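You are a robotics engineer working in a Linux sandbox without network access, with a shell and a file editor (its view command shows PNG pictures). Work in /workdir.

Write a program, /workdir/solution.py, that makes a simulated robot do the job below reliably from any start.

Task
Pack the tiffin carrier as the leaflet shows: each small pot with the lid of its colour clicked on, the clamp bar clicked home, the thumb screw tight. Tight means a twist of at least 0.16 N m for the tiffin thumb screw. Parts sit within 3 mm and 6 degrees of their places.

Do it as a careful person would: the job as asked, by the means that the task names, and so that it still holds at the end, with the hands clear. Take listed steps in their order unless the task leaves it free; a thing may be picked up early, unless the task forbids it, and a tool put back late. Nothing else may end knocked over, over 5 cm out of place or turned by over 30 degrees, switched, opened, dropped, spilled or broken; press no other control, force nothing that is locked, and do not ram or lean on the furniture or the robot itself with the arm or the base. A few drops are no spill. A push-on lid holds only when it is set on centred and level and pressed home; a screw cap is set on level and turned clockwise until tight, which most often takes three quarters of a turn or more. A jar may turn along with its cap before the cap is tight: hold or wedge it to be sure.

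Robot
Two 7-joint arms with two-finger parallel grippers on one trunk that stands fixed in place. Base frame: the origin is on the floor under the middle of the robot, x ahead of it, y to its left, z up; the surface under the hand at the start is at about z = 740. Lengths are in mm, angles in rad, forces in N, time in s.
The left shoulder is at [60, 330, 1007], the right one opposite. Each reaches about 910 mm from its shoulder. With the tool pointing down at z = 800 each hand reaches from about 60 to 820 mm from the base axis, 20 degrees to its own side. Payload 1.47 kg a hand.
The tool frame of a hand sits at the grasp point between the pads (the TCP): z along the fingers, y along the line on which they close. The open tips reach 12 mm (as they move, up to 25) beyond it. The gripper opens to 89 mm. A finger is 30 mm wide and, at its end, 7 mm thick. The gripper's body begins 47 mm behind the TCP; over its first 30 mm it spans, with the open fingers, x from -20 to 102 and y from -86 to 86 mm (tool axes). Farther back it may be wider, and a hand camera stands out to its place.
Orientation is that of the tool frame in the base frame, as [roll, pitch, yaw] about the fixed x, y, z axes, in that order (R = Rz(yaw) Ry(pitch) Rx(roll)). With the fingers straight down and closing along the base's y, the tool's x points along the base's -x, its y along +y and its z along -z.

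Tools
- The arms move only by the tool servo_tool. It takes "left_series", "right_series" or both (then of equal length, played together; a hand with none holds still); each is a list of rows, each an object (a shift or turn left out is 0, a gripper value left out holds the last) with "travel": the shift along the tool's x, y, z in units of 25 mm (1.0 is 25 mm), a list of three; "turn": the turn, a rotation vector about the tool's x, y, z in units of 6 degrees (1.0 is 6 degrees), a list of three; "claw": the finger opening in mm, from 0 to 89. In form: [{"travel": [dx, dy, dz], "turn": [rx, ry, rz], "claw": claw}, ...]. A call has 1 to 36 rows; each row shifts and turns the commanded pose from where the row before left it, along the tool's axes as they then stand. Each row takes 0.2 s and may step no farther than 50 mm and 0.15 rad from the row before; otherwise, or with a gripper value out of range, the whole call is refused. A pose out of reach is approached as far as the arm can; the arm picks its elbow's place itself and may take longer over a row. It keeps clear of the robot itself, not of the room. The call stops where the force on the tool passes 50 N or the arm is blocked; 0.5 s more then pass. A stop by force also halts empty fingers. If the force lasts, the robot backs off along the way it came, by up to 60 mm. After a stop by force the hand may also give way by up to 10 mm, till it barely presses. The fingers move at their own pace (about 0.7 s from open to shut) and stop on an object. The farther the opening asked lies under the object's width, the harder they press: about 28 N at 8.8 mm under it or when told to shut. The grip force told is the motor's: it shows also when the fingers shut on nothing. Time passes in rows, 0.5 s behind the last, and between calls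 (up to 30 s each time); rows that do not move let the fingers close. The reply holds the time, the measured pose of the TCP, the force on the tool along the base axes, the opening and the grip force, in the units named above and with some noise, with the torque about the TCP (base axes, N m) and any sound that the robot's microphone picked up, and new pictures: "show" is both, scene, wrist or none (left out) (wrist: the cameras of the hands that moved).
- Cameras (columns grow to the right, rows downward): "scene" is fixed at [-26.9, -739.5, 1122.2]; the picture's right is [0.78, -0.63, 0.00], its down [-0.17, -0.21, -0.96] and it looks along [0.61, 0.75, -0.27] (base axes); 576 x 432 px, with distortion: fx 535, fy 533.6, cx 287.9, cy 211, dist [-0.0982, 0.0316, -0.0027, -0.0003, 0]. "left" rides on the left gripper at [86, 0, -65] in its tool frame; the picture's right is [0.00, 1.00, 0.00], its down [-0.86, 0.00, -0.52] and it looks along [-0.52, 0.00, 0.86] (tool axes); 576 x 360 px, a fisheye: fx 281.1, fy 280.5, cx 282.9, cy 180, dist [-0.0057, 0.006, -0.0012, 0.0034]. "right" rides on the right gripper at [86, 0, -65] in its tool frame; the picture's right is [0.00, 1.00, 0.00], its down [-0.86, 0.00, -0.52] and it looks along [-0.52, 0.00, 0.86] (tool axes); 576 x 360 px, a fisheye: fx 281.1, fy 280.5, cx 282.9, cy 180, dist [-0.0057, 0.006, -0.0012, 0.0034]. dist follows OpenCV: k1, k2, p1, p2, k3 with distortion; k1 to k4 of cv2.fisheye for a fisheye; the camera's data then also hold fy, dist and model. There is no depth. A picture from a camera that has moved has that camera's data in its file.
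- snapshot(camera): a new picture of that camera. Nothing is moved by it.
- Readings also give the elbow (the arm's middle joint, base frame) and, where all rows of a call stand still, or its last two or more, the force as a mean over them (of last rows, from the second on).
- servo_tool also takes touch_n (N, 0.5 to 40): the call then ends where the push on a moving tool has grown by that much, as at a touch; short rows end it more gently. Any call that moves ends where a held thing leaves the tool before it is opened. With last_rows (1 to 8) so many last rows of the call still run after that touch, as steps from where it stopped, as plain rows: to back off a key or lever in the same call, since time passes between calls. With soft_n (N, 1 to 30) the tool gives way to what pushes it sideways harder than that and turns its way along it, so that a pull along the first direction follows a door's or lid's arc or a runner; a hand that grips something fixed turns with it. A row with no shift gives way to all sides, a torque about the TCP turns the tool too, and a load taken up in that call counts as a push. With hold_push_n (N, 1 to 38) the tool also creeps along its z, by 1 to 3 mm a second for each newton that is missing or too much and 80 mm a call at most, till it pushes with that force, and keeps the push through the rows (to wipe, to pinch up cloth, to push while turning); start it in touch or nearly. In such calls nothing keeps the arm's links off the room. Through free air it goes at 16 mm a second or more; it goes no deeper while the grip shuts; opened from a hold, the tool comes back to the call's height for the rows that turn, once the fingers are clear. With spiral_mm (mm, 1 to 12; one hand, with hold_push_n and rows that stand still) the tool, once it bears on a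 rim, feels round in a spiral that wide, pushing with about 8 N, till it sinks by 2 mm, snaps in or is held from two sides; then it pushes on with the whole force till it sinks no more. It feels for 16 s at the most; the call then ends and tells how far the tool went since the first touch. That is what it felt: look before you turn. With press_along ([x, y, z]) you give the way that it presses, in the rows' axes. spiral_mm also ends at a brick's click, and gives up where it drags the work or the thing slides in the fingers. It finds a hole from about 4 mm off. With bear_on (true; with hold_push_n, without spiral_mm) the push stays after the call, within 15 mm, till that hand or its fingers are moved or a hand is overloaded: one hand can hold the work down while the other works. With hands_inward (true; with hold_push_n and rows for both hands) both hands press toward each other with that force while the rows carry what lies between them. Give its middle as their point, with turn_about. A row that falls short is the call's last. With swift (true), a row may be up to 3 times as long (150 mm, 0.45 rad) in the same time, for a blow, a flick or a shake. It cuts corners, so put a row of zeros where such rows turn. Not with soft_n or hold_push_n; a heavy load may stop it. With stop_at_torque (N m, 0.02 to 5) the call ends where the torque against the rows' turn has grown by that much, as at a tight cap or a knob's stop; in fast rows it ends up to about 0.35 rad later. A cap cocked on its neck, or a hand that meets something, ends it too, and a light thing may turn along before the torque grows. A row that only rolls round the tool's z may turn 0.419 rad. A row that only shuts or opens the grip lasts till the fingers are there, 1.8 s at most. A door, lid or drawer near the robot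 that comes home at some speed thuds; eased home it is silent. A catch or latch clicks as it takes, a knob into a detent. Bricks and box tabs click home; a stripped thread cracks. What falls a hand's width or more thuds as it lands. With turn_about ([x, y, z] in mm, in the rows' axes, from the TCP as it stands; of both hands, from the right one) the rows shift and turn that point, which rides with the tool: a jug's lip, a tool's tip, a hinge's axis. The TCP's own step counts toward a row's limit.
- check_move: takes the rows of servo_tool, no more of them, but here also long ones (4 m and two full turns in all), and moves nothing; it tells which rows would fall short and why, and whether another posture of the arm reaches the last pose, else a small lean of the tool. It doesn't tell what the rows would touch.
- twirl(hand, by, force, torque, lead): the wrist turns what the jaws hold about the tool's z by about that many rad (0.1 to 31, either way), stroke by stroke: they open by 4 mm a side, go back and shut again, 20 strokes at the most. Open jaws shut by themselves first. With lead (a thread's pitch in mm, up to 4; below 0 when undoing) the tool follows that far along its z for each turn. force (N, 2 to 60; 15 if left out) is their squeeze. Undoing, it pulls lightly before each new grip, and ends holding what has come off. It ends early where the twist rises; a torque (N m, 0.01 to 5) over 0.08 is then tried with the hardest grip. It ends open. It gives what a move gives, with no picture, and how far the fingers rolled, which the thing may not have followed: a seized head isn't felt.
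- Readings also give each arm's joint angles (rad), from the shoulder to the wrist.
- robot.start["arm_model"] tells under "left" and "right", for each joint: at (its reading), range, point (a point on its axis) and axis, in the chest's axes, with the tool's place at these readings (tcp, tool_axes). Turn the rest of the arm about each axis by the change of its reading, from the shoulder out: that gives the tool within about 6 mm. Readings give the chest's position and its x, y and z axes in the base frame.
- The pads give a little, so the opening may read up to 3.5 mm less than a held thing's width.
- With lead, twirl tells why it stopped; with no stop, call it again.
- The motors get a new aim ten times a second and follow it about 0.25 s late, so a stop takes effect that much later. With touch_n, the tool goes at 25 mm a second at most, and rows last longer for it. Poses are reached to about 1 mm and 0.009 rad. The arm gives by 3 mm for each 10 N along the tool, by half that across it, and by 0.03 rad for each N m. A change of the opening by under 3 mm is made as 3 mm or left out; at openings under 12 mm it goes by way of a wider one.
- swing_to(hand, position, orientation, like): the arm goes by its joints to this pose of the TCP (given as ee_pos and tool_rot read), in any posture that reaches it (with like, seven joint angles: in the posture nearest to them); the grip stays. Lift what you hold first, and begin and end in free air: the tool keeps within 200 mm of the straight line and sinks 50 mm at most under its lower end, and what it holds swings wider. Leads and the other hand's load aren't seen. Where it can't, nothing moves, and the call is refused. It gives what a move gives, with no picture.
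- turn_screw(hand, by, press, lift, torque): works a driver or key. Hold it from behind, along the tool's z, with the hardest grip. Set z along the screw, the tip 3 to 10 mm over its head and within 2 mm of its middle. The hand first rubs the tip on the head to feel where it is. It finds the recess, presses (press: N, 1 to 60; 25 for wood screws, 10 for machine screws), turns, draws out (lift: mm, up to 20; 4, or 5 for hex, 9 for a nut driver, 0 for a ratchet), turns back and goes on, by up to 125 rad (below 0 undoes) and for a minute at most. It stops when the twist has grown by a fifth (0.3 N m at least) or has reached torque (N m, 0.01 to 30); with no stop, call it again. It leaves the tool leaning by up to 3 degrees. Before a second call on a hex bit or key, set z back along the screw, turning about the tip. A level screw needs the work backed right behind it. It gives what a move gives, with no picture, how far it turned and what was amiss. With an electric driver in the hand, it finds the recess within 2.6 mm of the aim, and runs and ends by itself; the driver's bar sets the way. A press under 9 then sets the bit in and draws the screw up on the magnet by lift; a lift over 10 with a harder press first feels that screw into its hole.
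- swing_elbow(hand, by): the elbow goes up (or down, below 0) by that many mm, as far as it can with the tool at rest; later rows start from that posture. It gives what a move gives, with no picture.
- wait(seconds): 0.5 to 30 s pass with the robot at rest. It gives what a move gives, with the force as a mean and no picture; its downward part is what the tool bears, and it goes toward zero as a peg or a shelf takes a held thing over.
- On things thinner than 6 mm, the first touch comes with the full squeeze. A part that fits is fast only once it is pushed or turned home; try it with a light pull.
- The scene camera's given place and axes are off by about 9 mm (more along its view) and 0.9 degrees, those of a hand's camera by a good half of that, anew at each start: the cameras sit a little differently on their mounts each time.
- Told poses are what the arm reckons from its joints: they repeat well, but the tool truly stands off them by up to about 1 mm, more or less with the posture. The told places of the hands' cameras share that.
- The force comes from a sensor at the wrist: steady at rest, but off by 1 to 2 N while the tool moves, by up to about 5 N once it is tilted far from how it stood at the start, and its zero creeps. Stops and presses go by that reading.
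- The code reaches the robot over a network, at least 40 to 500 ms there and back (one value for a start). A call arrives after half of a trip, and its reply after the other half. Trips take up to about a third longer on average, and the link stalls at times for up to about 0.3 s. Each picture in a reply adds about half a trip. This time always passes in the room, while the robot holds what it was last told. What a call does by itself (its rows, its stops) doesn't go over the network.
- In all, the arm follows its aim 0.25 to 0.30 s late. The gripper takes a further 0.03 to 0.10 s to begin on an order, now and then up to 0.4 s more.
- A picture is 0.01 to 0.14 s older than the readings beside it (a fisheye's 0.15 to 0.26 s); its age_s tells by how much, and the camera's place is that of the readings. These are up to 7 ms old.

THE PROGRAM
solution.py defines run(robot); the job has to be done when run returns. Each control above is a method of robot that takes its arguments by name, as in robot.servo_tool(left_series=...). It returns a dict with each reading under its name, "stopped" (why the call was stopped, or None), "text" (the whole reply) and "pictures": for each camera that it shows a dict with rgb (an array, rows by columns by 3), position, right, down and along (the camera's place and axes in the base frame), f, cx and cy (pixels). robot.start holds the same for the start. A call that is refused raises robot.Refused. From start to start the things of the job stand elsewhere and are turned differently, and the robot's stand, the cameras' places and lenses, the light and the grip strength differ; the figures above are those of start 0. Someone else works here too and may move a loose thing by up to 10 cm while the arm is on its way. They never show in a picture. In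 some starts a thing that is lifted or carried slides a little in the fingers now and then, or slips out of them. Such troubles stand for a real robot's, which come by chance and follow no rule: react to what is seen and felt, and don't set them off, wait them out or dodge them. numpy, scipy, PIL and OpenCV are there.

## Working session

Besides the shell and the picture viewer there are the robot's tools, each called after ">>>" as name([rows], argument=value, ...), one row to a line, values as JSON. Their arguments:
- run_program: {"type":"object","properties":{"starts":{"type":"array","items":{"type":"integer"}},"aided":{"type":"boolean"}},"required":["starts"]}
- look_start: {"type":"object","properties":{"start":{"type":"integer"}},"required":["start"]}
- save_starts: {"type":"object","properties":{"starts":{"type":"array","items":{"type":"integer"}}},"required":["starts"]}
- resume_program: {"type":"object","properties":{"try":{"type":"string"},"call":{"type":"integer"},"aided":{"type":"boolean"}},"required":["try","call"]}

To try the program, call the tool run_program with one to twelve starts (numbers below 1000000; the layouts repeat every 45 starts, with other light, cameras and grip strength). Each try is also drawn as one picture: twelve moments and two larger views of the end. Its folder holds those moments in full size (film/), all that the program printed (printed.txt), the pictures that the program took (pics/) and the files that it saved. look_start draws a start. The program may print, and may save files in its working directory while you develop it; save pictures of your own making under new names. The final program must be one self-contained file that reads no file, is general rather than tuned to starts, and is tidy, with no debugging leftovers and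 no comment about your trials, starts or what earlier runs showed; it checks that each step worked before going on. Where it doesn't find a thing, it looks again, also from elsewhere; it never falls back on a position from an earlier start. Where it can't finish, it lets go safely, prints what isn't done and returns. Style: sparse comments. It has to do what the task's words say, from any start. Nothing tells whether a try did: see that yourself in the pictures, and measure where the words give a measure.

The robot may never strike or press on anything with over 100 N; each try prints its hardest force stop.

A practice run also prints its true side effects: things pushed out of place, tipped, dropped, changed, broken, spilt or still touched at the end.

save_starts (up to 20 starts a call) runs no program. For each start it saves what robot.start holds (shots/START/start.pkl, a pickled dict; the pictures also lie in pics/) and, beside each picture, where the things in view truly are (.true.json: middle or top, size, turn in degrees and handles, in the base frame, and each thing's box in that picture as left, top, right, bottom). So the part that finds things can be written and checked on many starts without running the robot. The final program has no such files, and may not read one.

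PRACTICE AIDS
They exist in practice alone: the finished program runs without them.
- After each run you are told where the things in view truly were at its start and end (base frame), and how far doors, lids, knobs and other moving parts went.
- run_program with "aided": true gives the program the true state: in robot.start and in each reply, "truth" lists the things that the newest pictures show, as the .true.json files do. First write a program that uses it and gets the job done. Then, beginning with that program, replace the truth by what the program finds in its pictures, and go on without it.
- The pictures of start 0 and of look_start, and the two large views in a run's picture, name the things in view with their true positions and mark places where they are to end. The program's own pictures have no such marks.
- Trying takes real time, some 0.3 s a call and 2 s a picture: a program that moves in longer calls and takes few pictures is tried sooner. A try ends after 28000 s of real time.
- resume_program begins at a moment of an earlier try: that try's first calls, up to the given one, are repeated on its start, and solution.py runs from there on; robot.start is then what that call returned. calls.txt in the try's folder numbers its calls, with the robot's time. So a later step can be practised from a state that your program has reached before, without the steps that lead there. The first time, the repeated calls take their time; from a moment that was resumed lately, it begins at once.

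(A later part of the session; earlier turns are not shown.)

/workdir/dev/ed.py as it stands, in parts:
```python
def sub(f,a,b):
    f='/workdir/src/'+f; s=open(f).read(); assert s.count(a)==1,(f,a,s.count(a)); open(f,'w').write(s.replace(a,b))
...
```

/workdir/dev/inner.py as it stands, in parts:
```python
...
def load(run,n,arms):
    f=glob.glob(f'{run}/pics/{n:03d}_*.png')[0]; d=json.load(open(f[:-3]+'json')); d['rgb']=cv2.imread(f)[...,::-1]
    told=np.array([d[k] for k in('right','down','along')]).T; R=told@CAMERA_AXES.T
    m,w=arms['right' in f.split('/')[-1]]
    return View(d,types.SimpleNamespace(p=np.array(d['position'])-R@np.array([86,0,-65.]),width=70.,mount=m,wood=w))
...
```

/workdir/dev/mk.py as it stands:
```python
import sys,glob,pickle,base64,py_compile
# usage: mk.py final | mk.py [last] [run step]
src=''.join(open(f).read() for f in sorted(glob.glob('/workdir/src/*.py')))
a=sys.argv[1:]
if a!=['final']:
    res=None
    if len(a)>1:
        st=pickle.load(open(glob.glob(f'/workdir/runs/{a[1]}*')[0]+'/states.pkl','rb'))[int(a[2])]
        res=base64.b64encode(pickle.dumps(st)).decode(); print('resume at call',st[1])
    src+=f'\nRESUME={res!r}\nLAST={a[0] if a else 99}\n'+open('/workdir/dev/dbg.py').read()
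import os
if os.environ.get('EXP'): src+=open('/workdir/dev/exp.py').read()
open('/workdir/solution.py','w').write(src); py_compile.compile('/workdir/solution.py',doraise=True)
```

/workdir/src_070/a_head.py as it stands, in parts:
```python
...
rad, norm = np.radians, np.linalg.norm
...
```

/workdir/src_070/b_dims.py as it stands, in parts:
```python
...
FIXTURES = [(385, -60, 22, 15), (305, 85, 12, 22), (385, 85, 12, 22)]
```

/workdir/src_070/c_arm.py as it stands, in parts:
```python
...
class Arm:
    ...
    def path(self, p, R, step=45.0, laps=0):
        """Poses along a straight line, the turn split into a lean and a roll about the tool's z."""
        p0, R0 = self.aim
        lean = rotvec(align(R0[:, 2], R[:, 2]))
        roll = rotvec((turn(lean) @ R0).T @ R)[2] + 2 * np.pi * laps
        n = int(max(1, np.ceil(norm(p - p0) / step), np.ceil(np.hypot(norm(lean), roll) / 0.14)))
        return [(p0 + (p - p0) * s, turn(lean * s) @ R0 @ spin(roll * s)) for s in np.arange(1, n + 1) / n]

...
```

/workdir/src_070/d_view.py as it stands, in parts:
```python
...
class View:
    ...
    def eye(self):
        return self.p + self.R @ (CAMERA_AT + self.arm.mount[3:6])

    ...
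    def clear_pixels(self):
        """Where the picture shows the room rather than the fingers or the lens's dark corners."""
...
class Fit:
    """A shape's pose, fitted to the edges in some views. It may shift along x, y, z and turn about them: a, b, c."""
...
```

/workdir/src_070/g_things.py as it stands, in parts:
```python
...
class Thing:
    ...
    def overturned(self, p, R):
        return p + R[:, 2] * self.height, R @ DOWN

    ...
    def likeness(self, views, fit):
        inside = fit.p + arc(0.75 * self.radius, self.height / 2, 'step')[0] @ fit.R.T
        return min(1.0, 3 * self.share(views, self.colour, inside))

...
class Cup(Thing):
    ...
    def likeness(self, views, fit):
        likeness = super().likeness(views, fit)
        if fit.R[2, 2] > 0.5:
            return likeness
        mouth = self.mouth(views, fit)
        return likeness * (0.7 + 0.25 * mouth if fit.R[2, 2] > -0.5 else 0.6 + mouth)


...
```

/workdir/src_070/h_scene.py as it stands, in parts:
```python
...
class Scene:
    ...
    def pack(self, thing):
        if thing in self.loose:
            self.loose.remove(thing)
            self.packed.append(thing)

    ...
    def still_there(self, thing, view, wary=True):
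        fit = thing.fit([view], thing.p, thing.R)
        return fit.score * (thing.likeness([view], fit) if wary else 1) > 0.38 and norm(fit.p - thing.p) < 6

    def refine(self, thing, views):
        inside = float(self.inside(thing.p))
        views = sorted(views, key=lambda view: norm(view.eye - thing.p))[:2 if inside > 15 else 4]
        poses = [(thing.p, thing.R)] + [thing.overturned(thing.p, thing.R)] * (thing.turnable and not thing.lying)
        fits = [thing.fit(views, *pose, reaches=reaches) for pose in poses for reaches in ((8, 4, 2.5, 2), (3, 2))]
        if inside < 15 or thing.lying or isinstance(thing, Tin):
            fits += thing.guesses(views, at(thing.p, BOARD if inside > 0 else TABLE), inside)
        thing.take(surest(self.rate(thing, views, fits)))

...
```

```bash
cd /workdir && cat src/g_things.py; cat dev/ly0.py
```

```text
# ---------------------------------------------------------------- things

YAWS = rad(np.arange(0, 360, 10))
Grasp = namedtuple('Grasp', 'p R opening width direct cost', defaults=(True, 0.0))


class Thing:
    """A loose part. Its origin is the middle of its underside; depth is how far the finger tips go below its top."""
    free, loose, gripped, slid = 'xy', 'xyzab', 'xy', 'xyzb'
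    offset, lag, round, lying, turnable = 0.0, 1.0, True, False, False
    small = property(lambda self: self.radius < 25)
    toppled = property(lambda self: self.small and self.R[2, 2] < 0.95)
    inverted = property(lambda self: self.turnable and self.R[2, 2] < -0.5)

    def __init__(self, name, colour=None):
        self.name, self.colour = name, colour
        self.p, self.R, self.leeway = None, np.eye(3), 1.85

    def take(self, fit):
        self.p, self.R = fit.p, fit.R

    def overturned(self, p, R):
        return p + R[:, 2] * self.height, R @ DOWN

    def upper(self):
        """The middle of the face that is up, and axes with z out of it."""
        p, R = self.overturned(self.p, self.R) if self.inverted else (self.p, self.R)
        return p + R[:, 2] * self.height, R

    def blocks(self):
        """Upright cylinders (x, y, top, radius) that hold it."""
        return [(*self.p[:2], self.upper()[0][2] + self.radius * norm(self.R[:2, 2]), self.radius)]

    def hull(self):
        return np.vstack([arc(self.radius + 2, z, 'step', spacing=self.radius / 4)[0] for z in (-1, self.height + 1)])

    def rests(self):
        """The ways it can be set down, each with the height of its origin and a cost."""
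        return [(0.0, np.eye(3), 0.0)] + [(self.height, DOWN, 45.0)] * self.turnable

    def cue(self, views, points):
        return colour_map(views, points, self.colour, self.radius - 2, (2, self.height - 2))

    def share(self, views, colour, points):
        return average(views, [view.painted(colour) for view in views], points.reshape(1, -1, 3))[0]

    def likeness(self, views, fit):
        inside = fit.p + arc(0.75 * self.radius, self.height / 2, 'step')[0] @ fit.R.T
        return min(1.0, 3 * self.share(views, self.colour, inside))

    def fit(self, views, p, R=None, free=None, reaches=(8, 4, 2.5, 2)):
        return Fit(views, self.shape, p, R, free or self.free, reaches)

    def guesses(self, views, p, inside):
        """Fits for each way it may rest there: on the board, on the table, or tipped over the board's edge."""
        fits = [self.fit(views, at(p, BOARD))] if inside > -12 else []
        if inside < 20 - self.radius:
            fits.append(self.fit(views, at(p, TABLE)))
        if -self.radius - 10 < inside < 5:
            fits.append(self.fit(views, at(p, BOARD - 4), free=self.loose).doubted())
        return fits

    def grasp(self, point, R, offset, depth, direct=True, cost=0.0, width=None):
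        width = width or self.width
        return Grasp(point - R @ [offset, 0, tip_depth(width) - depth], R, max(width + 12, 20), width, direct, cost)

    def grasps(self):
        top, axes = self.upper()
        tilt = align(UP, axes[:, 2])
        for yaw in YAWS:
            yield self.grasp(top, tilt @ down(yaw), self.offset, self.depth)
            for lean in rad([-30, -15, 15, 30]):
                R = tilt @ down(yaw) @ turn([0, lean, 0])
                yield self.grasp(top, R, -7 * np.sign(lean), self.depth - 2, False, 8 * abs(lean))

    def picks(self):
        """Narrow grasps for taking it out of the divided tin: across its round side or, if it lies, by its ends."""
        axis = self.R[:, 2]
        middle, offsets = self.p + axis * self.height / 2, np.linspace(-1, 1, 9) * (15 if self.lying else 10)
        depth = np.interp(abs(axis[2]), [0, 1], [4.5, self.depth - self.height / 2])
        for yaw, lean, offset, gap in product(bearing(axis) + YAWS, rad([-15, 0, 15]), offsets, (0, 4)):
            R = down(yaw) @ turn([0, lean, 0])
            along = abs(R[:, 1] @ axis)
            if not 0.1 < along < 0.99:
                width = self.height if along > 0.5 else self.width
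                grasp = self.grasp(middle, R, offset, depth, False, abs(offset) / 2 - 2.5 * gap, width)
                yield grasp._replace(opening=self.opening - self.width + width + gap)

    def second_grasp(self, R):
        """By its top, clear of the fingers of a hand that holds it from below."""
        return self.grasp(self.p + self.R[:, 2] * self.height, R, 0, self.depth)


class Cup(Thing):
    """A pot or its lid: open at one end, which lies along its z or against it."""
    turnable, lying = True, property(lambda self: abs(self.R[2, 2]) < 0.5)

    def mouth(self, views, fit):
        """From 1 where the ends look as the fit has them to -1 where they look swapped: the closed one is plain."""
        disc = ground(np.zeros(3), 16).reshape(-1, 3)
        disc, votes = disc[norm(disc, axis=1) < self.radius - 4.9], []
        slopes = disc + UP
        for view in views:
            for way, height in ((-1, 0.8), (1, self.height)):
                middle = fit.p + fit.R[:, 2] * height
                light, weight = view.read(view.colour[..., 0], (middle + disc @ fit.R.T)[None])
                pattern = np.std(light[0] - slopes @ np.linalg.lstsq(slopes, light[0], rcond=None)[0])
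                facing_eye = way * unit(view.eye - middle) @ fit.R[:, 2]
                votes.append((way * self.opens * np.clip(pattern / (light.mean() + 5) / 0.025 - 2, -1, 1),
                              weight.min() * max(facing_eye - 0.4, 0)))
        votes, weights = np.array(votes).T
        return votes @ weights / (weights.sum() + 0.1)

    def likeness(self, views, fit):
        likeness = super().likeness(views, fit)
        if fit.R[2, 2] > 0.5:
            return likeness
        mouth = self.mouth(views, fit)
        return likeness * (0.7 + 0.25 * mouth if fit.R[2, 2] > -0.5 else 0.6 + mouth)


class Pot(Cup):
    radius, height, shape = 17.0, 24.0, staticmethod(pot_shape)
    width, squeeze, opening, depth, opens = 34.0, 29.0, 39.0, 9.5, 1

    def blocks(self):
        return [(*(self.p + self.R[:, 2] * 12 + UP * 17), 21)] if self.lying else super().blocks()

    def rests(self):
        """Also on its edge, so that it settles upright, or on its side."""
        return super().rests() + [(self.radius * np.sin(rad(tilt)), turn([0, way * rad(tilt), 0]), cost)
                                  for way in (-1, 1) for tilt, cost in ((15, 6), (30, 12), (90, 45))]

    def guesses(self, views, p, inside):
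        fits = super().guesses(views, p, inside)
        for floor in [z for z, may in ((BOARD, inside > -8), (TABLE, inside < 0)) if may]:
            for yaw in YAWS[::3]:
                R = spin(yaw) @ turn([0, np.pi / 2, 0])
                fits.append(self.fit(views, at(p, floor + self.radius) - R[:, 2] * 12, R, 'xyc'))
        return fits

    def grasps(self):
        """A hand can stand a lying pot up only if its camera is on the side of the mouth, so that it ends on top."""
        if not self.lying:
            yield from super().grasps()
            return
        axis = self.R[:, 2]
        for way, lean, cost in ((-1, -30, 0), (-1, -15, 1), (-1, 0, 2), (1, 0, 20)):
            R = down(bearing(way * axis)) @ turn([0, rad(lean), 0])
            yield self.grasp(self.p + axis * 15, R, 0, 5.5 + lean / 20, False, cost)


class Cap(Cup):
    radius, height, shape = 20.0, 11.6, staticmethod(cap_shape)
    width, squeeze, opening, depth, opens = 39.5, 33.0, 44.0, 9.0, -1


class Laddoo(Thing):
    radius, height, shape, loose, slid = 17.0, 32.0, staticmethod(laddoo_shape), 'xyz', 'xyz'
    width, squeeze, opening, depth, lag = 32.3, 30.6, 36.0, 19.5, 1.6

    def cue(self, views, points):
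        return colour_map(views, points, self.colour, 14, (15,))


class Lid(Thing):
    radius, height, shape, slid = 59.0, 26.0, staticmethod(lid_shape), 'xzb'
    width, squeeze, opening, depth = 24.0, 0.0, 35.0, 13.5
    ring = arc(58.6, 7.2, 'step')

    def blocks(self):
        return [(*self.p[:2], self.p[2] + 12 + 59 * norm(self.R[:2, 2]), 59), (*self.p[:2], self.p[2] + 26, 12)]

    def cue(self, views, points):
        return edge_maps(views, points, [self.ring])[0]

    def likeness(self, views, fit):
        rings = np.array([fit.p + arc(r, z, 'step', spacing=r / 3)[0][:16] @ fit.R.T for r, z in ((6, 25), (45, 9))])
        knob, plate = average(views, [view.colour[..., 0] for view in views], rings)
        return float(np.clip(2.5 * (1 - knob / (plate + 1)), 0, 1))


class Frame(Thing):
    radius, height, free, shape = 60.0, FRAME_HEIGHT, 'xyc', staticmethod(frame_shape())
    ring = arc(58, BASE_HEIGHT, 'step')

    def cue(self, views, points):
        return edge_maps(views, points, [self.ring])[0]


class Tin(Thing):
    radius, height, free, shape, gripped, slid = 59.0, TIN_HEIGHT, 'xyc', staticmethod(tin_shape), 'xzabc', 'zab'
    width, squeeze, opening, round = 5.7, 0.0, 16.0, False
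    ring = arc(TIN_RADIUS, TIN_HEIGHT, 'ridge')

    def __init__(self, name, filled, colour=None):
        super().__init__(name, colour)
        self.depth = TIN_HEIGHT - filled - 2

    def blocks(self):
        return super().blocks() + [(*(self.p + self.R @ [end * 63, 0, 41]), 14) for end in (-1, 1)]

    def hollow(self):
        """Blocks for its floor, wall and dividers."""
        walls = [(arc(58.5, TIN_HEIGHT, 'step')[0], 3)] + [(curve[0], 1.5) for curve in dividers()]
        return [(*(self.p + UP * (TIN_FLOOR + 3)), 60)] + [
            (*(self.p + self.R @ point + UP * 3), radius) for points, radius in walls for point in points[::2]]

    def hull(self):
        return np.vstack([super().hull(), [(x, y, z) for x in (-73, 73) for y in (-13, 13) for z in (25, 40)]])

    def cue(self, views, points):
        level, raised = (edge_maps(views, points + UP * z, [self.ring])[0] for z in (0, 6))
        return np.maximum(level, 0.8 * raised)

    def fit(self, views, p, R=None, free=None, reaches=(8, 4, 2.5, 2)):
        if R is not None:
            return super().fit(views, p, R, free, reaches)
        rim = Fit(views, tin_rim, p, None, free or 'xy', reaches)
        turns = np.array([(rim.R @ spin(yaw)).T for yaw in rad(np.arange(0, 180, 0.75))])
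        lugs = np.array([(end * x, y, LUG_TOP) for end in (-1, 1) for x in range(63, 71) for y in (-10.8, 10.8)])
        best = ridges(views, rim.p + lugs @ turns, 4 * turns[:, 1:2]).argmax()
        return super().fit(views, rim.p, turns[best].T, (free or 'xy') + 'c', (2.5, 2))

    def likeness(self, views, fit):
        inside = fit.p + ground(UP * 36, 24) @ fit.R.T
        red, yellow = (self.share(views, colour, inside) for colour in ('red', 'yellow'))
        if self.colour:
            return float(np.clip(3 * yellow if self.colour == 'yellow' else 3 * red - yellow, 0, 1))
        ways = np.array([fit.R @ heading(rad(angle)) for angle in (45, 135, 225, 315)])
        walls = fit.p + fit.R[:, 2] * 17 + ways[:, None] * np.arange(6, 45)[:, None]
        divided = np.clip(np.median(ridges(views, walls, 3.5 * np.roll(ways, 1, 0)[:, None])) / 0.06 - 0.3, 0, 1)
        return float(np.clip(1 - 3 * max(red, yellow), 0, 1) * (divided if 'divided' in self.name else 1 - divided))

    def grasps(self):
        """By the wall, about midway between the lugs."""
        for side in (-90, 90):
            for off in (0, -15, 15, -45, 45):
                angle = rad(side + off)
                rim = self.p + self.R @ at(TIN_WALL * heading(angle), TIN_HEIGHT)
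                for way in (-1, 1):
                    R = self.R @ down(angle + way * np.pi / 2)
                    yield self.grasp(rim, R, 0, self.depth, abs(off) < 20, abs(off) / 5)


class Bar(Thing):
    radius, height, free, shape, gripped, slid = 69.0, 16.0, 'xyc', staticmethod(bar_shape), 'xyc', 'xyzbc'
    width, squeeze, opening, depth, round, turnable = 21.9, 0.0, 34.0, 13.0, False, True
    yaws = rad(np.arange(0, 180, 7.5))

    def blocks(self):
        return [(*(self.upper()[0] + self.R[:, 0] * x), 15) for x in np.linspace(-58, 58, 7)]

    def hull(self):
        return np.array([(x, y, z) for x in (-70, 0, 70) for y in (-14, 14) for z in (0, 16)], float)

    def cue(self, views, points):
        return edge_maps(views, points + UP * 6, bar_shape(UP * 300), self.yaws).max(0)

    def likeness(self, views, fit):
        """The hole tells best which face is up."""
        hole = Fit(views, lambda eye: bar_shape(eye)[:1], fit.p, fit.R, 'xy', (3, 2))
        return 0.3 * hole.score + (0.7 if fit.R[2, 2] > 0 else 0.52)

    def guesses(self, views, p, inside):
        maps = edge_maps(views, ground(p + UP * 6, 80), bar_shape(UP * 300), self.yaws)
        R = spin(self.yaws[maps[:, 40, 40].argmax()])
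        fits = []
        for axes, levels in ((R, (BOARD + 10, BOARD, TABLE)), (R @ DOWN, (BOARD + 22, BOARD + 16, TABLE + 16))):
            fits += [self.fit(views, at(p, z), axes, reaches=(5, 3, 2)) for z in levels]
            best = surest(fits[-3:])
            fits.append(self.fit(views, best.p, best.R, 'xyzabc', (4, 2.5, 2)).doubted())
        return fits

    def grasps(self):
        top, axes = self.upper()
        for yaw in (0, np.pi):
            for lean in rad([0, -20, 20]):
                R = axes @ down(yaw) @ turn([0, lean, 0])
                yield self.grasp(top, R, 0, self.depth - 15 * abs(lean), not lean, 8 * abs(lean))

    def second_grasp(self, R):
        return self.grasp(self.p + self.R[:, 2] * self.height, R, 36, self.depth, width=17.5)


class Screw(Thing):
    """Its origin is the middle of its head, and its z points away from the shank."""
    radius, height, free, shape, slid = 16.0, 15.0, 'xyc', staticmethod(screw_shape), 'xy'
    width, squeeze, holder, lying = 29.7, 0.0, None, True

    def blocks(self):
        return [(*(self.p - self.R[:, 2] * s + UP * r), r) for s, r in ((0, 16), (18, 6), (27, 6))]

    def hull(self):
        return np.vstack([arc(r, z, 'step')[0] for r, z in ((17, 8), (17, -8), (6, -32))])

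    def rests(self):
        return [(14.8, turn([0, pitch, 0]), 0.0) for pitch in (-np.pi / 2, np.pi / 2)]

    def cue(self, views, points):
        return colour_map(views, points, self.colour, 11, (8, 18))

    def likeness(self, views, fit):
        return min(1.0, 1.5 * self.share(views, self.colour, fit.p - fit.R[:, 2] * np.arange(0, 29, 2)[:, None]))

    def guesses(self, views, p, inside):
        """Lying level, leaning on its tip, on its head or in its holder."""
        layers, fits = [view.painted(self.colour) for view in views], []
        for floor in [z for z, may in ((BOARD, inside > -12), (TABLE, inside < 10)) if may]:
            for height, slope in ((14.8, 0), (16.4, 0.445)):
                head = at(p, floor + height)
                ways = np.array([unit(heading(angle) + UP * slope) for angle in rad(np.arange(0, 360, 6))])
                shank = average(views, layers, head - ways[:, None] * np.arange(12, 30, 1.5)[:, None])
                fits += [self.fit(views, head, align(UP, ways[best])) for best in peaks(shank, ways, 0.7, 2, 0.05)]
            fits.append(self.fit(views, at(p, floor + 7), DOWN, 'xy'))
        if norm((p - self.holder)[:2]) < 25:
            fits.append(self.fit(views, at(p, BOARD + 29), None, 'xy'))
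        if inside > 30:
            return fits
        best = max(fits, key=lambda fit: fit.score * self.likeness(views, fit))
        loose = self.fit(views, best.p, best.R, 'xyzabc', (6, 3, 2)).doubted()
        return fits + [loose] if norm(loose.p - best.p) < 8 else fits

    def grasps(self):
        """By the head with the camera on the head's side, so that a level hand sets it upright; else by the shank."""
        axis = self.R[:, 2]
        if axis[2] > 0.9:
            for yaw in YAWS:
                yield self.grasp(self.p, down(yaw), 0, 5)
        elif axis[2] < -0.9:
            for yaw in YAWS:
                yield self.grasp(self.p - 24 * axis, down(yaw) @ turn([0, rad(-35), 0]), -2, 4, False, 0, 8)
        else:
            for way in (-1, 1):
                for lean in rad([0, -25, -12, 15, 30]):
                    R = down(bearing(way * axis)) @ turn([0, lean, 0])
                    direct = way < 0 and rad(60) < np.arccos(axis[2]) + lean < rad(97)
                    yield self.grasp(self.p, R, 7 * way, 6, direct, 8 * abs(lean))
                yield self.grasp(self.p - 22 * axis, down(bearing(way * axis)), -9 * way, 5, False, 3, 8)
import sys; sys.path.insert(0,'dev')
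from inner import *
st=pickle.load(open('runs/071_start208/states.pkl','rb'))[6][2]; arms=st['arms']
sc=Scene(); allt={t.name:t for t in [sc.frame]+sc.loose}
for n,(p,R) in st['things'].items(): allt[n].p,allt[n].R=p,R
for n in st['packed']: sc.pack(allt[n])
sc.board=Fit([],board_shape,*st['board']); sc.screw.holder=sc.board.p+sc.board.R@FIXTURES[0][:3]
t=allt['chutney pot']
def desc(p,R): return f'mid {(p+R[:,2]*12).round(1)} axis {R[:,2].round(2)}'
print('survey',desc(t.p,t.R))
for n in (206,208,211,213,216,219,221,223,225,329,331,333):
    v=load('runs/070_start208',n,arms); v.width=46.; v.clear=v.clear_pixels()
    fits=t.guesses([v],np.array([253,-245,740.]),-32.); raw=[f.score for f in fits]; sc.rate(t,[v],fits)
    print(n)
    for i in np.argsort([-f.score for f in fits])[:3]:
        f=fits[i]; print('    %.2f raw %.2f mouth %.2f'%(f.score,raw[i],t.mouth([v],f)),desc(f.p,f.R))
```

```bash
cd /workdir && python3 - <<'E'
import sys; sys.path.insert(0,'dev')
from ed import *
sub('h_scene.py', '''        fit = thing.fit([view], thing.p, thing.R)
        return fit.score * (thing.likeness([view], fit) if wary else 1) > 0.38 and norm(fit.p - thing.p) < 6
''', '''        """A cup on its side may have had its ends mistaken."""
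        for p, R in thing.either_way()[:1 + thing.lying]:
            fit = thing.fit([view], p, R)
            if fit.score * (thing.likeness([view], fit) if wary else 1) > 0.38 and norm(fit.p - p) < 6:
                return True
        return False
''')
sub('h_scene.py', '''        poses = [(thing.p, thing.R)] + [thing.overturned(thing.p, thing.R)] * (thing.turnable and not thing.lying)
        fits = [thing.fit(views, *pose, reaches=reaches) for pose in poses for reaches in ((8, 4, 2.5, 2), (3, 2))]
''', '''        fits = [thing.fit(views, *pose, reaches=reaches)
                for pose in thing.either_way() for reaches in ((8, 4, 2.5, 2), (3, 2))]
''')
sub('g_things.py', '''    def upper(self):
''', '''    def either_way(self):
        return [(self.p, self.R)] + [self.overturned(self.p, self.R)] * self.turnable

    def upper(self):
''')
E
cat dev/inner.py | head -40
cat > dev/ly1.py <<'E'
import sys; sys.path.insert(0,'dev')
from inner import *
st=pickle.load(open('runs/071_start208/states.pkl','rb'))[6][2]; arms=st['arms']
sc=Scene(); allt={t.name:t for t in [sc.frame]+sc.loose}
for n,(p,R) in st['things'].items(): allt[n].p,allt[n].R=p,R
for n in st['packed']: sc.pack(allt[n])
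sc.board=Fit([],board_shape,*st['board']); sc.screw.holder=sc.board.p+sc.board.R@FIXTURES[0][:3]
t=allt['chutney pot']
def desc(p,R): return f'mid {(p+R[:,2]*12).round(1)} axis {R[:,2].round(2)}'
print('survey',desc(t.p,t.R))
views=[]
for n in (206,208,211,213,216,219,221,223,225):
    v=load('runs/070_start208',n,arms); v.width=46.; v.clear=v.clear_pixels()
    s=[sc.still_there(t,v,w) for w in (True,False)]
    if s[1]:
        views.append(v); sc.refine(t,views)
    print(n, v.eye.round(), s, desc(t.p,t.R))
E
python3 dev/mk.py >/dev/null; python3 dev/ly1.py
```

```text
"""inner.py RUN MOUNTRUN n,n,..: pots and laddoos relative to the divided tin, from a try's own pictures"""
import sys,json; sys.path.insert(0,'dev')
from t1 import *
def load(run,n,arms):
    f=glob.glob(f'{run}/pics/{n:03d}_*.png')[0]; d=json.load(open(f[:-3]+'json')); d['rgb']=cv2.imread(f)[...,::-1]
    told=np.array([d[k] for k in('right','down','along')]).T; R=told@CAMERA_AXES.T
    m,w=arms['right' in f.split('/')[-1]]
    return View(d,types.SimpleNamespace(p=np.array(d['position'])-R@np.array([86,0,-65.]),width=70.,mount=m,wood=w))
def measure(v,guess):
    pts=ground(at(guess,878.3),100); m=edge_maps([v],pts,[Tin.ring])[0]
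    tin=Fit([v],tin_rim,pts[np.unravel_index(m.argmax(),m.shape)],None,'xyz',(12,6,3,2,2))
    light=[v.colour[...,0]]; yaws=rad(np.arange(-12,12.1,.25)); sc=[]
    for y in yaws:
        ways=np.array([heading(y+rad(a)) for a in (45,135,225,315)])
        sc.append(ridges([v],tin.p+UP*17+ways[:,None]*np.arange(6,45)[:,None],3.5*np.roll(ways,1,0)[:,None]).sum())
    yaw=yaws[np.argmax(sc)]; R=spin(yaw); out='tin %s %.2f yaw %.1f'%(tin.p[:2].round(1),tin.score,np.degrees(yaw))
    for name,shape,d,z in(('red',cap_top,(-33,0),21),('green',cap_top,(33,0),21),('L-',laddoo_shape,(0,-33),5),('L+',laddoo_shape,(0,33),5)):
        p=tin.p+R@[*d,z]; f=surest(Fit([v],shape,p,None,'xy',r) for r in((6,3,2),(16,8,4,2)))
        if f.score>0.4: e=(f.p-p)@R; out+=' | %s %.1f,%.1f (%.1f)'%(name,e[0],e[1],norm(e[:2]))
    return out
if __name__=='__main__':
    run=glob.glob('runs/'+sys.argv[1]+'*')[0]; st=pickle.load(open(glob.glob('runs/'+sys.argv[2]+'*')[0]+'/states.pkl','rb'))[1][2]
    for n in map(int,sys.argv[3].split(',')): print(n,measure(load(run,n,st['arms']),st['things']['frame'][0]))
survey mid [ 252.6 -244.7  757. ] axis [-0.99  0.16  0.  ]
206 [ 349. -264. 1072.] [True, True] mid [ 250.7 -244.7  757. ] axis [ 0.99 -0.16 -0.  ]
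208 [ 368. -267.  880.] [True, True] mid [ 252.8 -245.1  757. ] axis [-0.99  0.16  0.  ]
211 [ 323. -220. 1072.] [True, True] mid [ 252.7 -245.1  757. ] axis [-0.99  0.16  0.  ]
213 [ 348. -265. 1072.] [True, True] mid [ 252.6 -245.1  757. ] axis [-0.99  0.16  0.  ]
216 [ 368. -269.  879.] [True, True] mid [ 252.7 -245.1  757. ] axis [-0.99  0.16  0.  ]
219 [ 322. -219. 1072.] [True, True] mid [ 252.7 -245.1  757. ] axis [-0.99  0.16  0.  ]
221 [ 315. -208. 1091.] [True, True] mid [ 252.7 -245.1  757. ] axis [-0.99  0.16  0.  ]
223 [ 349. -264. 1071.] [True, True] mid [ 252.7 -245.1  757. ] axis [-0.99  0.16  0.  ]
225 [ 368. -267.  880.] [True, True] mid [ 252.8 -245.2  757. ] axis [-0.99  0.16  0.  ]
```

```bash
cd /workdir && python3 dev/mk.py final && python3 -m py_compile solution.py && awk 'length>120' solution.py | wc -l && grep -nE "truth|pickle\.|open\(|DEV|debug" solution.py; rm -rf src_072; cp -r src src_072; cp solution.py dev/final_072.py; wc -l solution.py
```

```text
0
2045 solution.py
```

>>> run_program(starts=[298,301,273,277,284,289,292,305,311,314])

```text
start 298: the program ran to its end; ended at 1322 s after 529 calls; force stops 0; side effects: none; picture: runs/072_start298/film.png
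truly, at the start (base frame, mm): rice tin middle [535.0, 215.0, 774.0], turned -90.0 degrees; dal tin middle [554.0, 402.0, 774.0], turned -55.0 degrees; egg curry tin middle [334.0, 394.0, 774.0], turned -77.0 degrees; divided tin middle [370.0, 215.0, 774.0], turned -90.0 degrees; chutney pot middle [253.0, -245.0, 757.0], turned 81.0 degrees; laddoo middle [385.0, -120.0, 768.0], turned 50.0 degrees; pickle pot middle [454.0, -387.0, 764.0], turned -94.0 degrees; laddoo middle [349.0, -33.0, 768.0], turned -54.0 degrees; tiffin lid middle [627.0, -292.0, 763.0], turned -97.0 degrees; chutney pot lid middle [292.0, 49.0, 758.0], turned 111.0 degrees; pickle pot lid middle [303.0, -131.0, 758.0], turned -12.0 degrees; tiffin clamp bar middle [535.0, -305.0, 770.0], turned -90.0 degrees; tiffin thumb screw middle [463.0, -208.0, 767.0], turned 13.0 degrees; tiffin frame middle [500.0, 40.0, 856.0], turned -90.0 degrees; tiffin parts board middle [450.0, 40.0, 757.0], turned -90.0 degrees
truly, at the end (base frame, mm): rice tin middle [497.0, 39.0, 780.0], turned 89.0 degrees; dal tin middle [496.0, 39.0, 820.0], turned -91.0 degrees; egg curry tin middle [497.0, 40.0, 860.0], turned 89.0 degrees; divided tin middle [497.0, 40.0, 900.0], turned -91.0 degrees; chutney pot middle [530.0, 38.0, 895.0], turned 110.0 degrees; laddoo middle [498.0, 73.0, 899.0], turned 108.0 degrees; pickle pot middle [464.0, 41.0, 895.0], turned -96.0 degrees; laddoo middle [497.0, 6.0, 899.0], turned 44.0 degrees; tiffin lid middle [498.0, 40.0, 931.0], turned -177.0 degrees; chutney pot lid middle [530.0, 38.0, 904.0], turned 60.0 degrees; pickle pot lid middle [464.0, 41.0, 904.0], turned -43.0 degrees; tiffin clamp bar middle [498.0, 39.0, 957.0], turned -91.0 degrees; tiffin thumb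 screw middle [498.0, 39.0, 964.0], turned -141.0 degrees

start 301: the program ran to its end; ended at 1114 s after 505 calls; force stops 0; side effects: none; picture: runs/072_start301/film.png
truly, at the start (base frame, mm): rice tin middle [558.0, 154.0, 774.0], turned 171.0 degrees; dal tin middle [595.0, 374.0, 774.0], turned -148.0 degrees; egg curry tin middle [337.0, 402.0, 774.0], turned -104.0 degrees; divided tin middle [370.0, 165.0, 774.0], turned -90.0 degrees; chutney pot middle [299.0, -392.0, 764.0], turned -64.0 degrees; laddoo middle [415.0, -160.0, 768.0], turned 13.0 degrees; pickle pot middle [384.0, -263.0, 764.0], turned 136.0 degrees; laddoo middle [289.0, -274.0, 768.0], turned 100.0 degrees; tiffin lid middle [627.0, -258.0, 763.0], turned -82.0 degrees; chutney pot lid middle [294.0, -138.0, 758.0], turned -26.0 degrees; pickle pot lid middle [486.0, -123.0, 758.0], turned 159.0 degrees; tiffin clamp bar middle [535.0, -355.0, 770.0], turned -90.0 degrees; tiffin thumb screw middle [364.0, -169.0, 767.0], turned -13.0 degrees; tiffin frame middle [500.0, -10.0, 856.0], turned -90.0 degrees; tiffin parts board middle [450.0, -10.0, 757.0], turned -90.0 degrees
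truly, at the end (base frame, mm): rice tin middle [498.0, -9.0, 780.0], turned 89.0 degrees; dal tin middle [498.0, -9.0, 820.0], turned -91.0 degrees; egg curry tin middle [498.0, -9.0, 860.0], turned -90.0 degrees; divided tin middle [499.0, -9.0, 900.0], turned -90.0 degrees; chutney pot middle [532.0, -9.0, 895.0], turned -54.0 degrees; laddoo middle [499.0, 24.0, 899.0], turned 83.0 degrees; pickle pot middle [465.0, -9.0, 895.0], turned 126.0 degrees; laddoo middle [499.0, -42.0, 899.0], turned 176.0 degrees; tiffin lid middle [500.0, -9.0, 931.0], turned 138.0 degrees; chutney pot lid middle [532.0, -9.0, 904.0], turned -56.0 degrees; pickle pot lid middle [465.0, -9.0, 904.0], turned 134.0 degrees; tiffin clamp bar middle [499.0, -10.0, 957.0], turned 89.0 degrees; tiffin thumb screw middle [499.0, -10.0, 964.0], turned -85.0 degrees

start 273: the program ran to its end; ended at 1145 s after 445 calls; force stops 0; side effects: none; picture: runs/072_start273/film.png
truly, at the start (base frame, mm): rice tin middle [557.0, 250.0, 774.0], turned 79.0 degrees; dal tin middle [500.0, 449.0, 774.0], turned -70.0 degrees; egg curry tin middle [320.0, 440.0, 774.0], turned -90.0 degrees; divided tin middle [296.0, 277.0, 774.0], turned -13.0 degrees; chutney pot middle [405.0, -317.0, 764.0], turned 18.0 degrees; laddoo middle [239.0, -39.0, 768.0], turned 81.0 degrees; pickle pot middle [257.0, -160.0, 764.0], turned -76.0 degrees; laddoo middle [290.0, -407.0, 758.0], turned 101.0 degrees; tiffin lid middle [474.0, -59.0, 765.0], turned 83.0 degrees; chutney pot lid middle [267.0, -285.0, 758.0], turned -168.0 degrees; pickle pot lid middle [400.0, -200.0, 758.0], turned 121.0 degrees; tiffin clamp bar middle [485.0, -255.0, 770.0], turned -90.0 degrees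; tiffin thumb screw middle [320.0, -403.0, 754.0], turned 48.0 degrees; tiffin frame middle [450.0, 90.0, 856.0], turned -90.0 degrees; tiffin parts board middle [400.0, 90.0, 757.0], turned -90.0 degrees
truly, at the end (base frame, mm): rice tin middle [449.0, 87.0, 780.0], turned 86.0 degrees; dal tin middle [449.0, 88.0, 820.0], turned -93.0 degrees; egg curry tin middle [448.0, 88.0, 860.0], turned -94.0 degrees; divided tin middle [448.0, 89.0, 900.0], turned -93.0 degrees; chutney pot middle [480.0, 86.0, 895.0], turned 15.0 degrees; laddoo middle [447.0, 55.0, 899.0], turned 118.0 degrees; pickle pot middle [415.0, 90.0, 895.0], turned -88.0 degrees; laddoo middle [450.0, 120.0, 900.0], turned 170.0 degrees; tiffin lid middle [449.0, 89.0, 931.0], turned 40.0 degrees; chutney pot lid middle [480.0, 86.0, 904.0], turned 178.0 degrees; pickle pot lid middle [415.0, 90.0, 904.0], turned 99.0 degrees; tiffin clamp bar middle [449.0, 89.0, 957.0], turned -93.0 degrees; tiffin thumb screw middle [449.0, 89.0, 964.0], turned -141.0 degrees

start 277: the program ran to its end; ended at 1093 s after 516 calls; force stops 0; side effects: none; picture: runs/072_start277/film.png
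truly, at the start (base frame, mm): rice tin middle [635.0, 215.0, 774.0], turned -90.0 degrees; dal tin middle [668.0, 401.0, 774.0], turned 155.0 degrees; egg curry tin middle [475.0, 423.0, 774.0], turned -107.0 degrees; divided tin middle [470.0, 215.0, 774.0], turned -90.0 degrees; chutney pot middle [425.0, 85.0, 764.0], turned -138.0 degrees; laddoo middle [410.0, -349.0, 768.0], turned -168.0 degrees; pickle pot middle [537.0, -80.0, 764.0], turned -25.0 degrees; laddoo middle [568.0, -170.0, 768.0], turned 31.0 degrees; tiffin lid middle [689.0, -129.0, 765.0], turned -35.0 degrees; chutney pot lid middle [395.0, -211.0, 758.0], turned 32.0 degrees; pickle pot lid middle [492.0, 49.0, 758.0], turned -87.0 degrees; tiffin clamp bar middle [635.0, -305.0, 770.0], turned -90.0 degrees; tiffin thumb screw middle [458.0, -276.0, 767.0], turned -125.0 degrees; tiffin frame middle [600.0, 40.0, 856.0], turned -90.0 degrees; tiffin parts board middle [550.0, 40.0, 757.0], turned -90.0 degrees
truly, at the end (base frame, mm): rice tin middle [598.0, 41.0, 780.0], turned 89.0 degrees; dal tin middle [598.0, 40.0, 820.0], turned 89.0 degrees; egg curry tin middle [598.0, 41.0, 860.0], turned -91.0 degrees; divided tin middle [597.0, 40.0, 900.0], turned -90.0 degrees; chutney pot middle [630.0, 40.0, 895.0], turned -171.0 degrees; laddoo middle [597.0, 9.0, 899.0], turned -77.0 degrees; pickle pot middle [564.0, 41.0, 895.0], turned -36.0 degrees; laddoo middle [596.0, 73.0, 899.0], turned 110.0 degrees; tiffin lid middle [598.0, 40.0, 932.0], turned -35.0 degrees; chutney pot lid middle [630.0, 40.0, 904.0], turned 23.0 degrees; pickle pot lid middle [564.0, 41.0, 904.0], turned 163.0 degrees; tiffin clamp bar middle [598.0, 40.0, 957.0], turned -91.0 degrees; tiffin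 thumb screw middle [598.0, 40.0, 964.0], turned -65.0 degrees
Trouble: stopped in row 7 (left hand): the held thing left the tool; the commanded pose is now the measured one
Trouble: stopped in row 6 (left hand): the held thing left the tool; the commanded pose is now the measured one

start 284: the program ran to its end; ended at 1023 s after 462 calls; force stops 0; side effects: none; picture: runs/072_start284/film.png
truly, at the start (base frame, mm): rice tin middle [485.0, 165.0, 774.0], turned -90.0 degrees; dal tin middle [492.0, 397.0, 774.0], turned 139.0 degrees; egg curry tin middle [301.0, 429.0, 773.0], turned 10.0 degrees; divided tin middle [274.0, 146.0, 774.0], turned 91.0 degrees; chutney pot middle [369.0, -361.0, 764.0], turned -144.0 degrees; laddoo middle [302.0, -202.0, 768.0], turned -29.0 degrees; pickle pot middle [308.0, 20.0, 764.0], turned -36.0 degrees; laddoo middle [240.0, -307.0, 768.0], turned 110.0 degrees; tiffin lid middle [479.0, -207.0, 765.0], turned 94.0 degrees; chutney pot lid middle [246.0, -77.0, 758.0], turned -13.0 degrees; pickle pot lid middle [404.0, -426.0, 758.0], turned 174.0 degrees; tiffin clamp bar middle [485.0, -355.0, 770.0], turned -90.0 degrees; tiffin thumb screw middle [215.0, -187.0, 751.0], turned 157.0 degrees; tiffin frame middle [450.0, -10.0, 856.0], turned -90.0 degrees; tiffin parts board middle [400.0, -10.0, 757.0], turned -90.0 degrees; tiffin leaflet middle [787.0, 13.0, 873.0], turned -91.0 degrees
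truly, at the end (base frame, mm): rice tin middle [449.0, -9.0, 780.0], turned -89.0 degrees; dal tin middle [449.0, -9.0, 820.0], turned 92.0 degrees; egg curry tin middle [448.0, -9.0, 860.0], turned -88.0 degrees; divided tin middle [448.0, -9.0, 900.0], turned 91.0 degrees; chutney pot middle [480.0, -7.0, 895.0], turned 177.0 degrees; laddoo middle [446.0, 26.0, 899.0], turned 43.0 degrees; laddoo middle [449.0, -42.0, 899.0], turned -160.0 degrees; tiffin lid middle [447.0, -9.0, 931.0], turned 83.0 degrees; chutney pot lid middle [480.0, -7.0, 904.0], turned -62.0 degrees; pickle pot lid middle [415.0, -9.0, 904.0], turned -174.0 degrees; tiffin clamp bar middle [449.0, -8.0, 957.0], turned 91.0 degrees; tiffin thumb screw middle [449.0, -8.0, 964.0], turned -23.0 degrees

start 289: the program ran to its end; ended at 1407 s after 618 calls; force stops 0; side effects: none; picture: runs/072_start289/film.png
truly, at the start (base frame, mm): rice tin middle [485.0, 265.0, 774.0], turned -90.0 degrees; dal tin middle [514.0, 503.0, 774.0], turned -126.0 degrees; egg curry tin middle [319.0, 505.0, 774.0], turned 124.0 degrees; divided tin middle [316.0, 317.0, 774.0], turned -175.0 degrees; chutney pot middle [343.0, 106.0, 764.0], turned 37.0 degrees; laddoo middle [428.0, -335.0, 768.0], turned -47.0 degrees; pickle pot middle [298.0, 32.0, 764.0], turned -108.0 degrees; laddoo middle [261.0, -428.0, 757.0], turned -179.0 degrees; tiffin lid middle [511.0, -87.0, 765.0], turned -69.0 degrees; chutney pot lid middle [241.0, 29.0, 758.0], turned 96.0 degrees; pickle pot lid middle [346.0, -139.0, 758.0], turned 78.0 degrees; tiffin clamp bar middle [485.0, -255.0, 770.0], turned -90.0 degrees; tiffin thumb screw middle [366.0, -62.0, 767.0], turned -78.0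 degrees; tiffin frame middle [450.0, 90.0, 856.0], turned -90.0 degrees; tiffin parts board middle [400.0, 90.0, 757.0], turned -90.0 degrees; tiffin leaflet middle [720.0, 91.0, 873.0], turned -91.0 degrees
truly, at the end (base frame, mm): rice tin middle [449.0, 89.0, 780.0], turned 89.0 degrees; dal tin middle [449.0, 90.0, 820.0], turned -91.0 degrees; egg curry tin middle [448.0, 90.0, 860.0], turned -91.0 degrees; divided tin middle [448.0, 90.0, 900.0], turned -91.0 degrees; laddoo middle [446.0, 57.0, 899.0], turned 43.0 degrees; pickle pot middle [414.0, 91.0, 895.0], turned -90.0 degrees; laddoo middle [448.0, 124.0, 900.0], turned 7.0 degrees; tiffin lid middle [449.0, 90.0, 931.0], turned -89.0 degrees; chutney pot lid middle [480.0, 90.0, 904.0], turned 38.0 degrees; pickle pot lid middle [414.0, 91.0, 904.0], turned 67.0 degrees; tiffin clamp bar middle [449.0, 89.0, 957.0], turned -91.0 degrees; tiffin thumb screw middle [449.0, 89.0, 964.0], turned -46.0 degrees
Trouble: the thumb screw does not go into its place

start 292: the program ran to its end; ended at 1210 s after 511 calls; force stops 0; side effects: none; picture: runs/072_start292/film.png
truly, at the start (base frame, mm): rice tin middle [573.0, 381.0, 774.0], turned -179.0 degrees; dal tin middle [610.0, 586.0, 774.0], turned 75.0 degrees; egg curry tin middle [447.0, 525.0, 774.0], turned -5.0 degrees; divided tin middle [420.0, 365.0, 774.0], turned -90.0 degrees; chutney pot middle [460.0, -54.0, 764.0], turned 166.0 degrees; laddoo middle [364.0, -14.0, 768.0], turned -2.0 degrees; pickle pot middle [371.0, 140.0, 764.0], turned -178.0 degrees; laddoo middle [345.0, -138.0, 768.0], turned -162.0 degrees; tiffin lid middle [585.0, 10.0, 765.0], turned -90.0 degrees; chutney pot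 lid middle [393.0, 216.0, 758.0], turned 136.0 degrees; pickle pot lid middle [354.0, -226.0, 758.0], turned 76.0 degrees; tiffin clamp bar middle [585.0, -155.0, 770.0], turned -90.0 degrees; tiffin thumb screw middle [409.0, 54.0, 767.0], turned -170.0 degrees; tiffin frame middle [550.0, 190.0, 856.0], turned -90.0 degrees; tiffin parts board middle [500.0, 190.0, 757.0], turned -90.0 degrees; tiffin leaflet middle [787.0, 150.0, 873.0], turned -92.0 degrees
truly, at the end (base frame, mm): rice tin middle [549.0, 190.0, 780.0], turned -92.0 degrees; dal tin middle [548.0, 190.0, 820.0], turned 87.0 degrees; egg curry tin middle [549.0, 190.0, 860.0], turned 88.0 degrees; divided tin middle [549.0, 189.0, 900.0], turned -92.0 degrees; tiffin lid middle [549.0, 189.0, 931.0], turned -60.0 degrees; tiffin clamp bar middle [549.0, 190.0, 957.0], turned 88.0 degrees; tiffin thumb screw middle [549.0, 190.0, 964.0], turned 106.0 degrees; tiffin frame middle [549.0, 190.0, 856.0], turned -92.0 degrees; tiffin parts board middle [500.0, 190.0, 757.0], turned -90.0 degrees

start 305: the program ran to its end; ended at 1032 s after 469 calls; force stops 0; side effects: none; picture: runs/072_start305/film.png
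truly, at the start (base frame, mm): rice tin middle [521.0, 312.0, 774.0], turned 95.0 degrees; dal tin middle [550.0, 502.0, 774.0], turned 1.0 degrees; egg curry tin middle [364.0, 553.0, 774.0], turned 98.0 degrees; divided tin middle [353.0, 239.0, 774.0], turned 76.0 degrees; chutney pot middle [311.0, -282.0, 764.0], turned 130.0 degrees; laddoo middle [295.0, 60.0, 768.0], turned 143.0 degrees; pickle pot middle [357.0, -176.0, 764.0], turned -11.0 degrees; laddoo middle [356.0, 69.0, 768.0], turned 16.0 degrees; tiffin lid middle [549.0, -23.0, 765.0], turned -69.0 degrees; chutney pot lid middle [405.0, -279.0, 758.0], turned -142.0 degrees; pickle pot lid middle [414.0, -75.0, 758.0], turned 109.0 degrees; tiffin clamp bar middle [535.0, -205.0, 770.0], turned -90.0 degrees; tiffin thumb screw middle [471.0, -143.0, 767.0], turned 72.0 degrees; tiffin frame middle [500.0, 140.0, 856.0], turned -90.0 degrees; tiffin parts board middle [450.0, 140.0, 757.0], turned -90.0 degrees
truly, at the end (base frame, mm): rice tin middle [496.0, 138.0, 780.0], turned -91.0 degrees; dal tin middle [496.0, 137.0, 820.0], turned -92.0 degrees; egg curry tin middle [496.0, 137.0, 860.0], turned 88.0 degrees; divided tin middle [496.0, 137.0, 900.0], turned 88.0 degrees; chutney pot middle [530.0, 135.0, 895.0], turned 119.0 degrees; laddoo middle [495.0, 104.0, 899.0], turned -170.0 degrees; pickle pot middle [463.0, 139.0, 895.0], turned -13.0 degrees; laddoo middle [496.0, 171.0, 899.0], turned 43.0 degrees; tiffin lid middle [497.0, 137.0, 931.0], turned -101.0 degrees; chutney pot lid middle [530.0, 135.0, 904.0], turned -80.0 degrees; pickle pot lid middle [463.0, 139.0, 904.0], turned 87.0 degrees; tiffin clamp bar middle [497.0, 139.0, 957.0], turned -92.0 degrees;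 tiffin thumb screw middle [497.0, 139.0, 964.0], turned -75.0 degrees; tiffin frame middle [497.0, 139.0, 856.0], turned -92.0 degrees; tiffin parts board middle [450.0, 140.0, 757.0], turned -90.0 degrees

start 311: the program ran to its end; ended at 1150 s after 545 calls; force stops 0; side effects: none; picture: runs/072_start311/film.png
truly, at the start (base frame, mm): rice tin middle [510.0, 140.0, 774.0], turned 175.0 degrees; dal tin middle [485.0, 340.0, 774.0], turned -90.0 degrees; egg curry tin middle [319.0, 369.0, 774.0], turned -19.0 degrees; divided tin middle [309.0, 174.0, 774.0], turned 138.0 degrees; chutney pot middle [205.0, -53.0, 757.0], turned -94.0 degrees; laddoo middle [322.0, -88.0, 768.0], turned 23.0 degrees; pickle pot middle [325.0, -214.0, 764.0], turned 20.0 degrees; laddoo middle [406.0, -432.0, 768.0], turned -153.0 degrees; tiffin lid middle [563.0, -185.0, 765.0], turned 60.0 degrees; chutney pot lid middle [320.0, 16.0, 758.0], turned -110.0 degrees; pickle pot lid middle [316.0, -371.0, 758.0], turned 56.0 degrees; tiffin clamp bar middle [485.0, -355.0, 770.0], turned -90.0 degrees; tiffin thumb screw middle [384.0, -309.0, 767.0], turned 117.0 degrees; tiffin frame middle [450.0, -10.0, 856.0], turned -90.0 degrees; tiffin parts board middle [400.0, -10.0, 757.0], turned -90.0 degrees
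truly, at the end (base frame, mm): rice tin middle [449.0, -13.0, 780.0], turned 89.0 degrees; dal tin middle [450.0, -14.0, 820.0], turned 90.0 degrees; egg curry tin middle [449.0, -14.0, 860.0], turned -90.0 degrees; divided tin middle [450.0, -13.0, 900.0], turned 91.0 degrees; chutney pot middle [482.0, -14.0, 895.0], turned -126.0 degrees; laddoo middle [450.0, -47.0, 899.0], turned 135.0 degrees; pickle pot middle [416.0, -14.0, 895.0], turned 21.0 degrees; laddoo middle [449.0, 20.0, 899.0], turned -51.0 degrees; tiffin lid middle [450.0, -13.0, 932.0], turned 10.0 degrees; pickle pot lid middle [416.0, -14.0, 904.0], turned 99.0 degrees; tiffin clamp bar middle [450.0, -12.0, 957.0], turned 90.0 degrees; tiffin thumb screw middle [450.0, -12.0, 964.0], turned -78.0 degrees

start 314: the program ran to its end; ended at 1126 s after 486 calls; force stops 0; side effects: none; picture: runs/072_start314/film.png
truly, at the start (base frame, mm): rice tin middle [531.0, 302.0, 774.0], turned -167.0 degrees; dal tin middle [485.0, 490.0, 774.0], turned -90.0 degrees; egg curry tin middle [320.0, 490.0, 774.0], turned -90.0 degrees; divided tin middle [305.0, 264.0, 774.0], turned 179.0 degrees; chutney pot middle [286.0, -38.0, 764.0], turned 27.0 degrees; laddoo middle [439.0, -164.0, 768.0], turned 89.0 degrees; pickle pot middle [346.0, -287.0, 764.0], turned -48.0 degrees; laddoo middle [336.0, 122.0, 768.0], turned 117.0 degrees; tiffin lid middle [513.0, -46.0, 765.0], turned -77.0 degrees; chutney pot lid middle [259.0, 46.0, 758.0], turned 147.0 degrees; pickle pot lid middle [276.0, 122.0, 758.0], turned -104.0 degrees; tiffin clamp bar middle [485.0, -205.0, 770.0], turned -90.0 degrees; tiffin thumb screw middle [243.0, -168.0, 766.0], turned -20.0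 degrees; tiffin frame middle [450.0, 140.0, 856.0], turned -90.0 degrees; tiffin parts board middle [400.0, 140.0, 757.0], turned -90.0 degrees; tiffin leaflet middle [789.0, 241.0, 873.0], turned -98.0 degrees
truly, at the end (base frame, mm): rice tin middle [449.0, 137.0, 780.0], turned -92.0 degrees; dal tin middle [448.0, 137.0, 820.0], turned -92.0 degrees; egg curry tin middle [448.0, 138.0, 860.0], turned -92.0 degrees; divided tin middle [448.0, 138.0, 900.0], turned -92.0 degrees; chutney pot middle [481.0, 136.0, 895.0], turned -24.0 degrees; laddoo middle [447.0, 104.0, 899.0], turned 177.0 degrees; pickle pot middle [413.0, 139.0, 895.0], turned 0.0 degrees; tiffin lid middle [448.0, 138.0, 931.0], turned -107.0 degrees; chutney pot lid middle [481.0, 136.0, 904.0], turned 85.0 degrees; pickle pot lid middle [413.0, 139.0, 904.0], turned -86.0 degrees; tiffin clamp bar middle [449.0, 139.0, 957.0], turned -92.0 degrees; tiffin thumb screw middle [449.0, 139.0, 964.0], turned -74.0 degrees; tiffin frame middle [449.0, 139.0, 856.0], turned -92.0 degrees; tiffin parts board middle [400.0, 140.0, 757.0], turned -90.0 degrees
```

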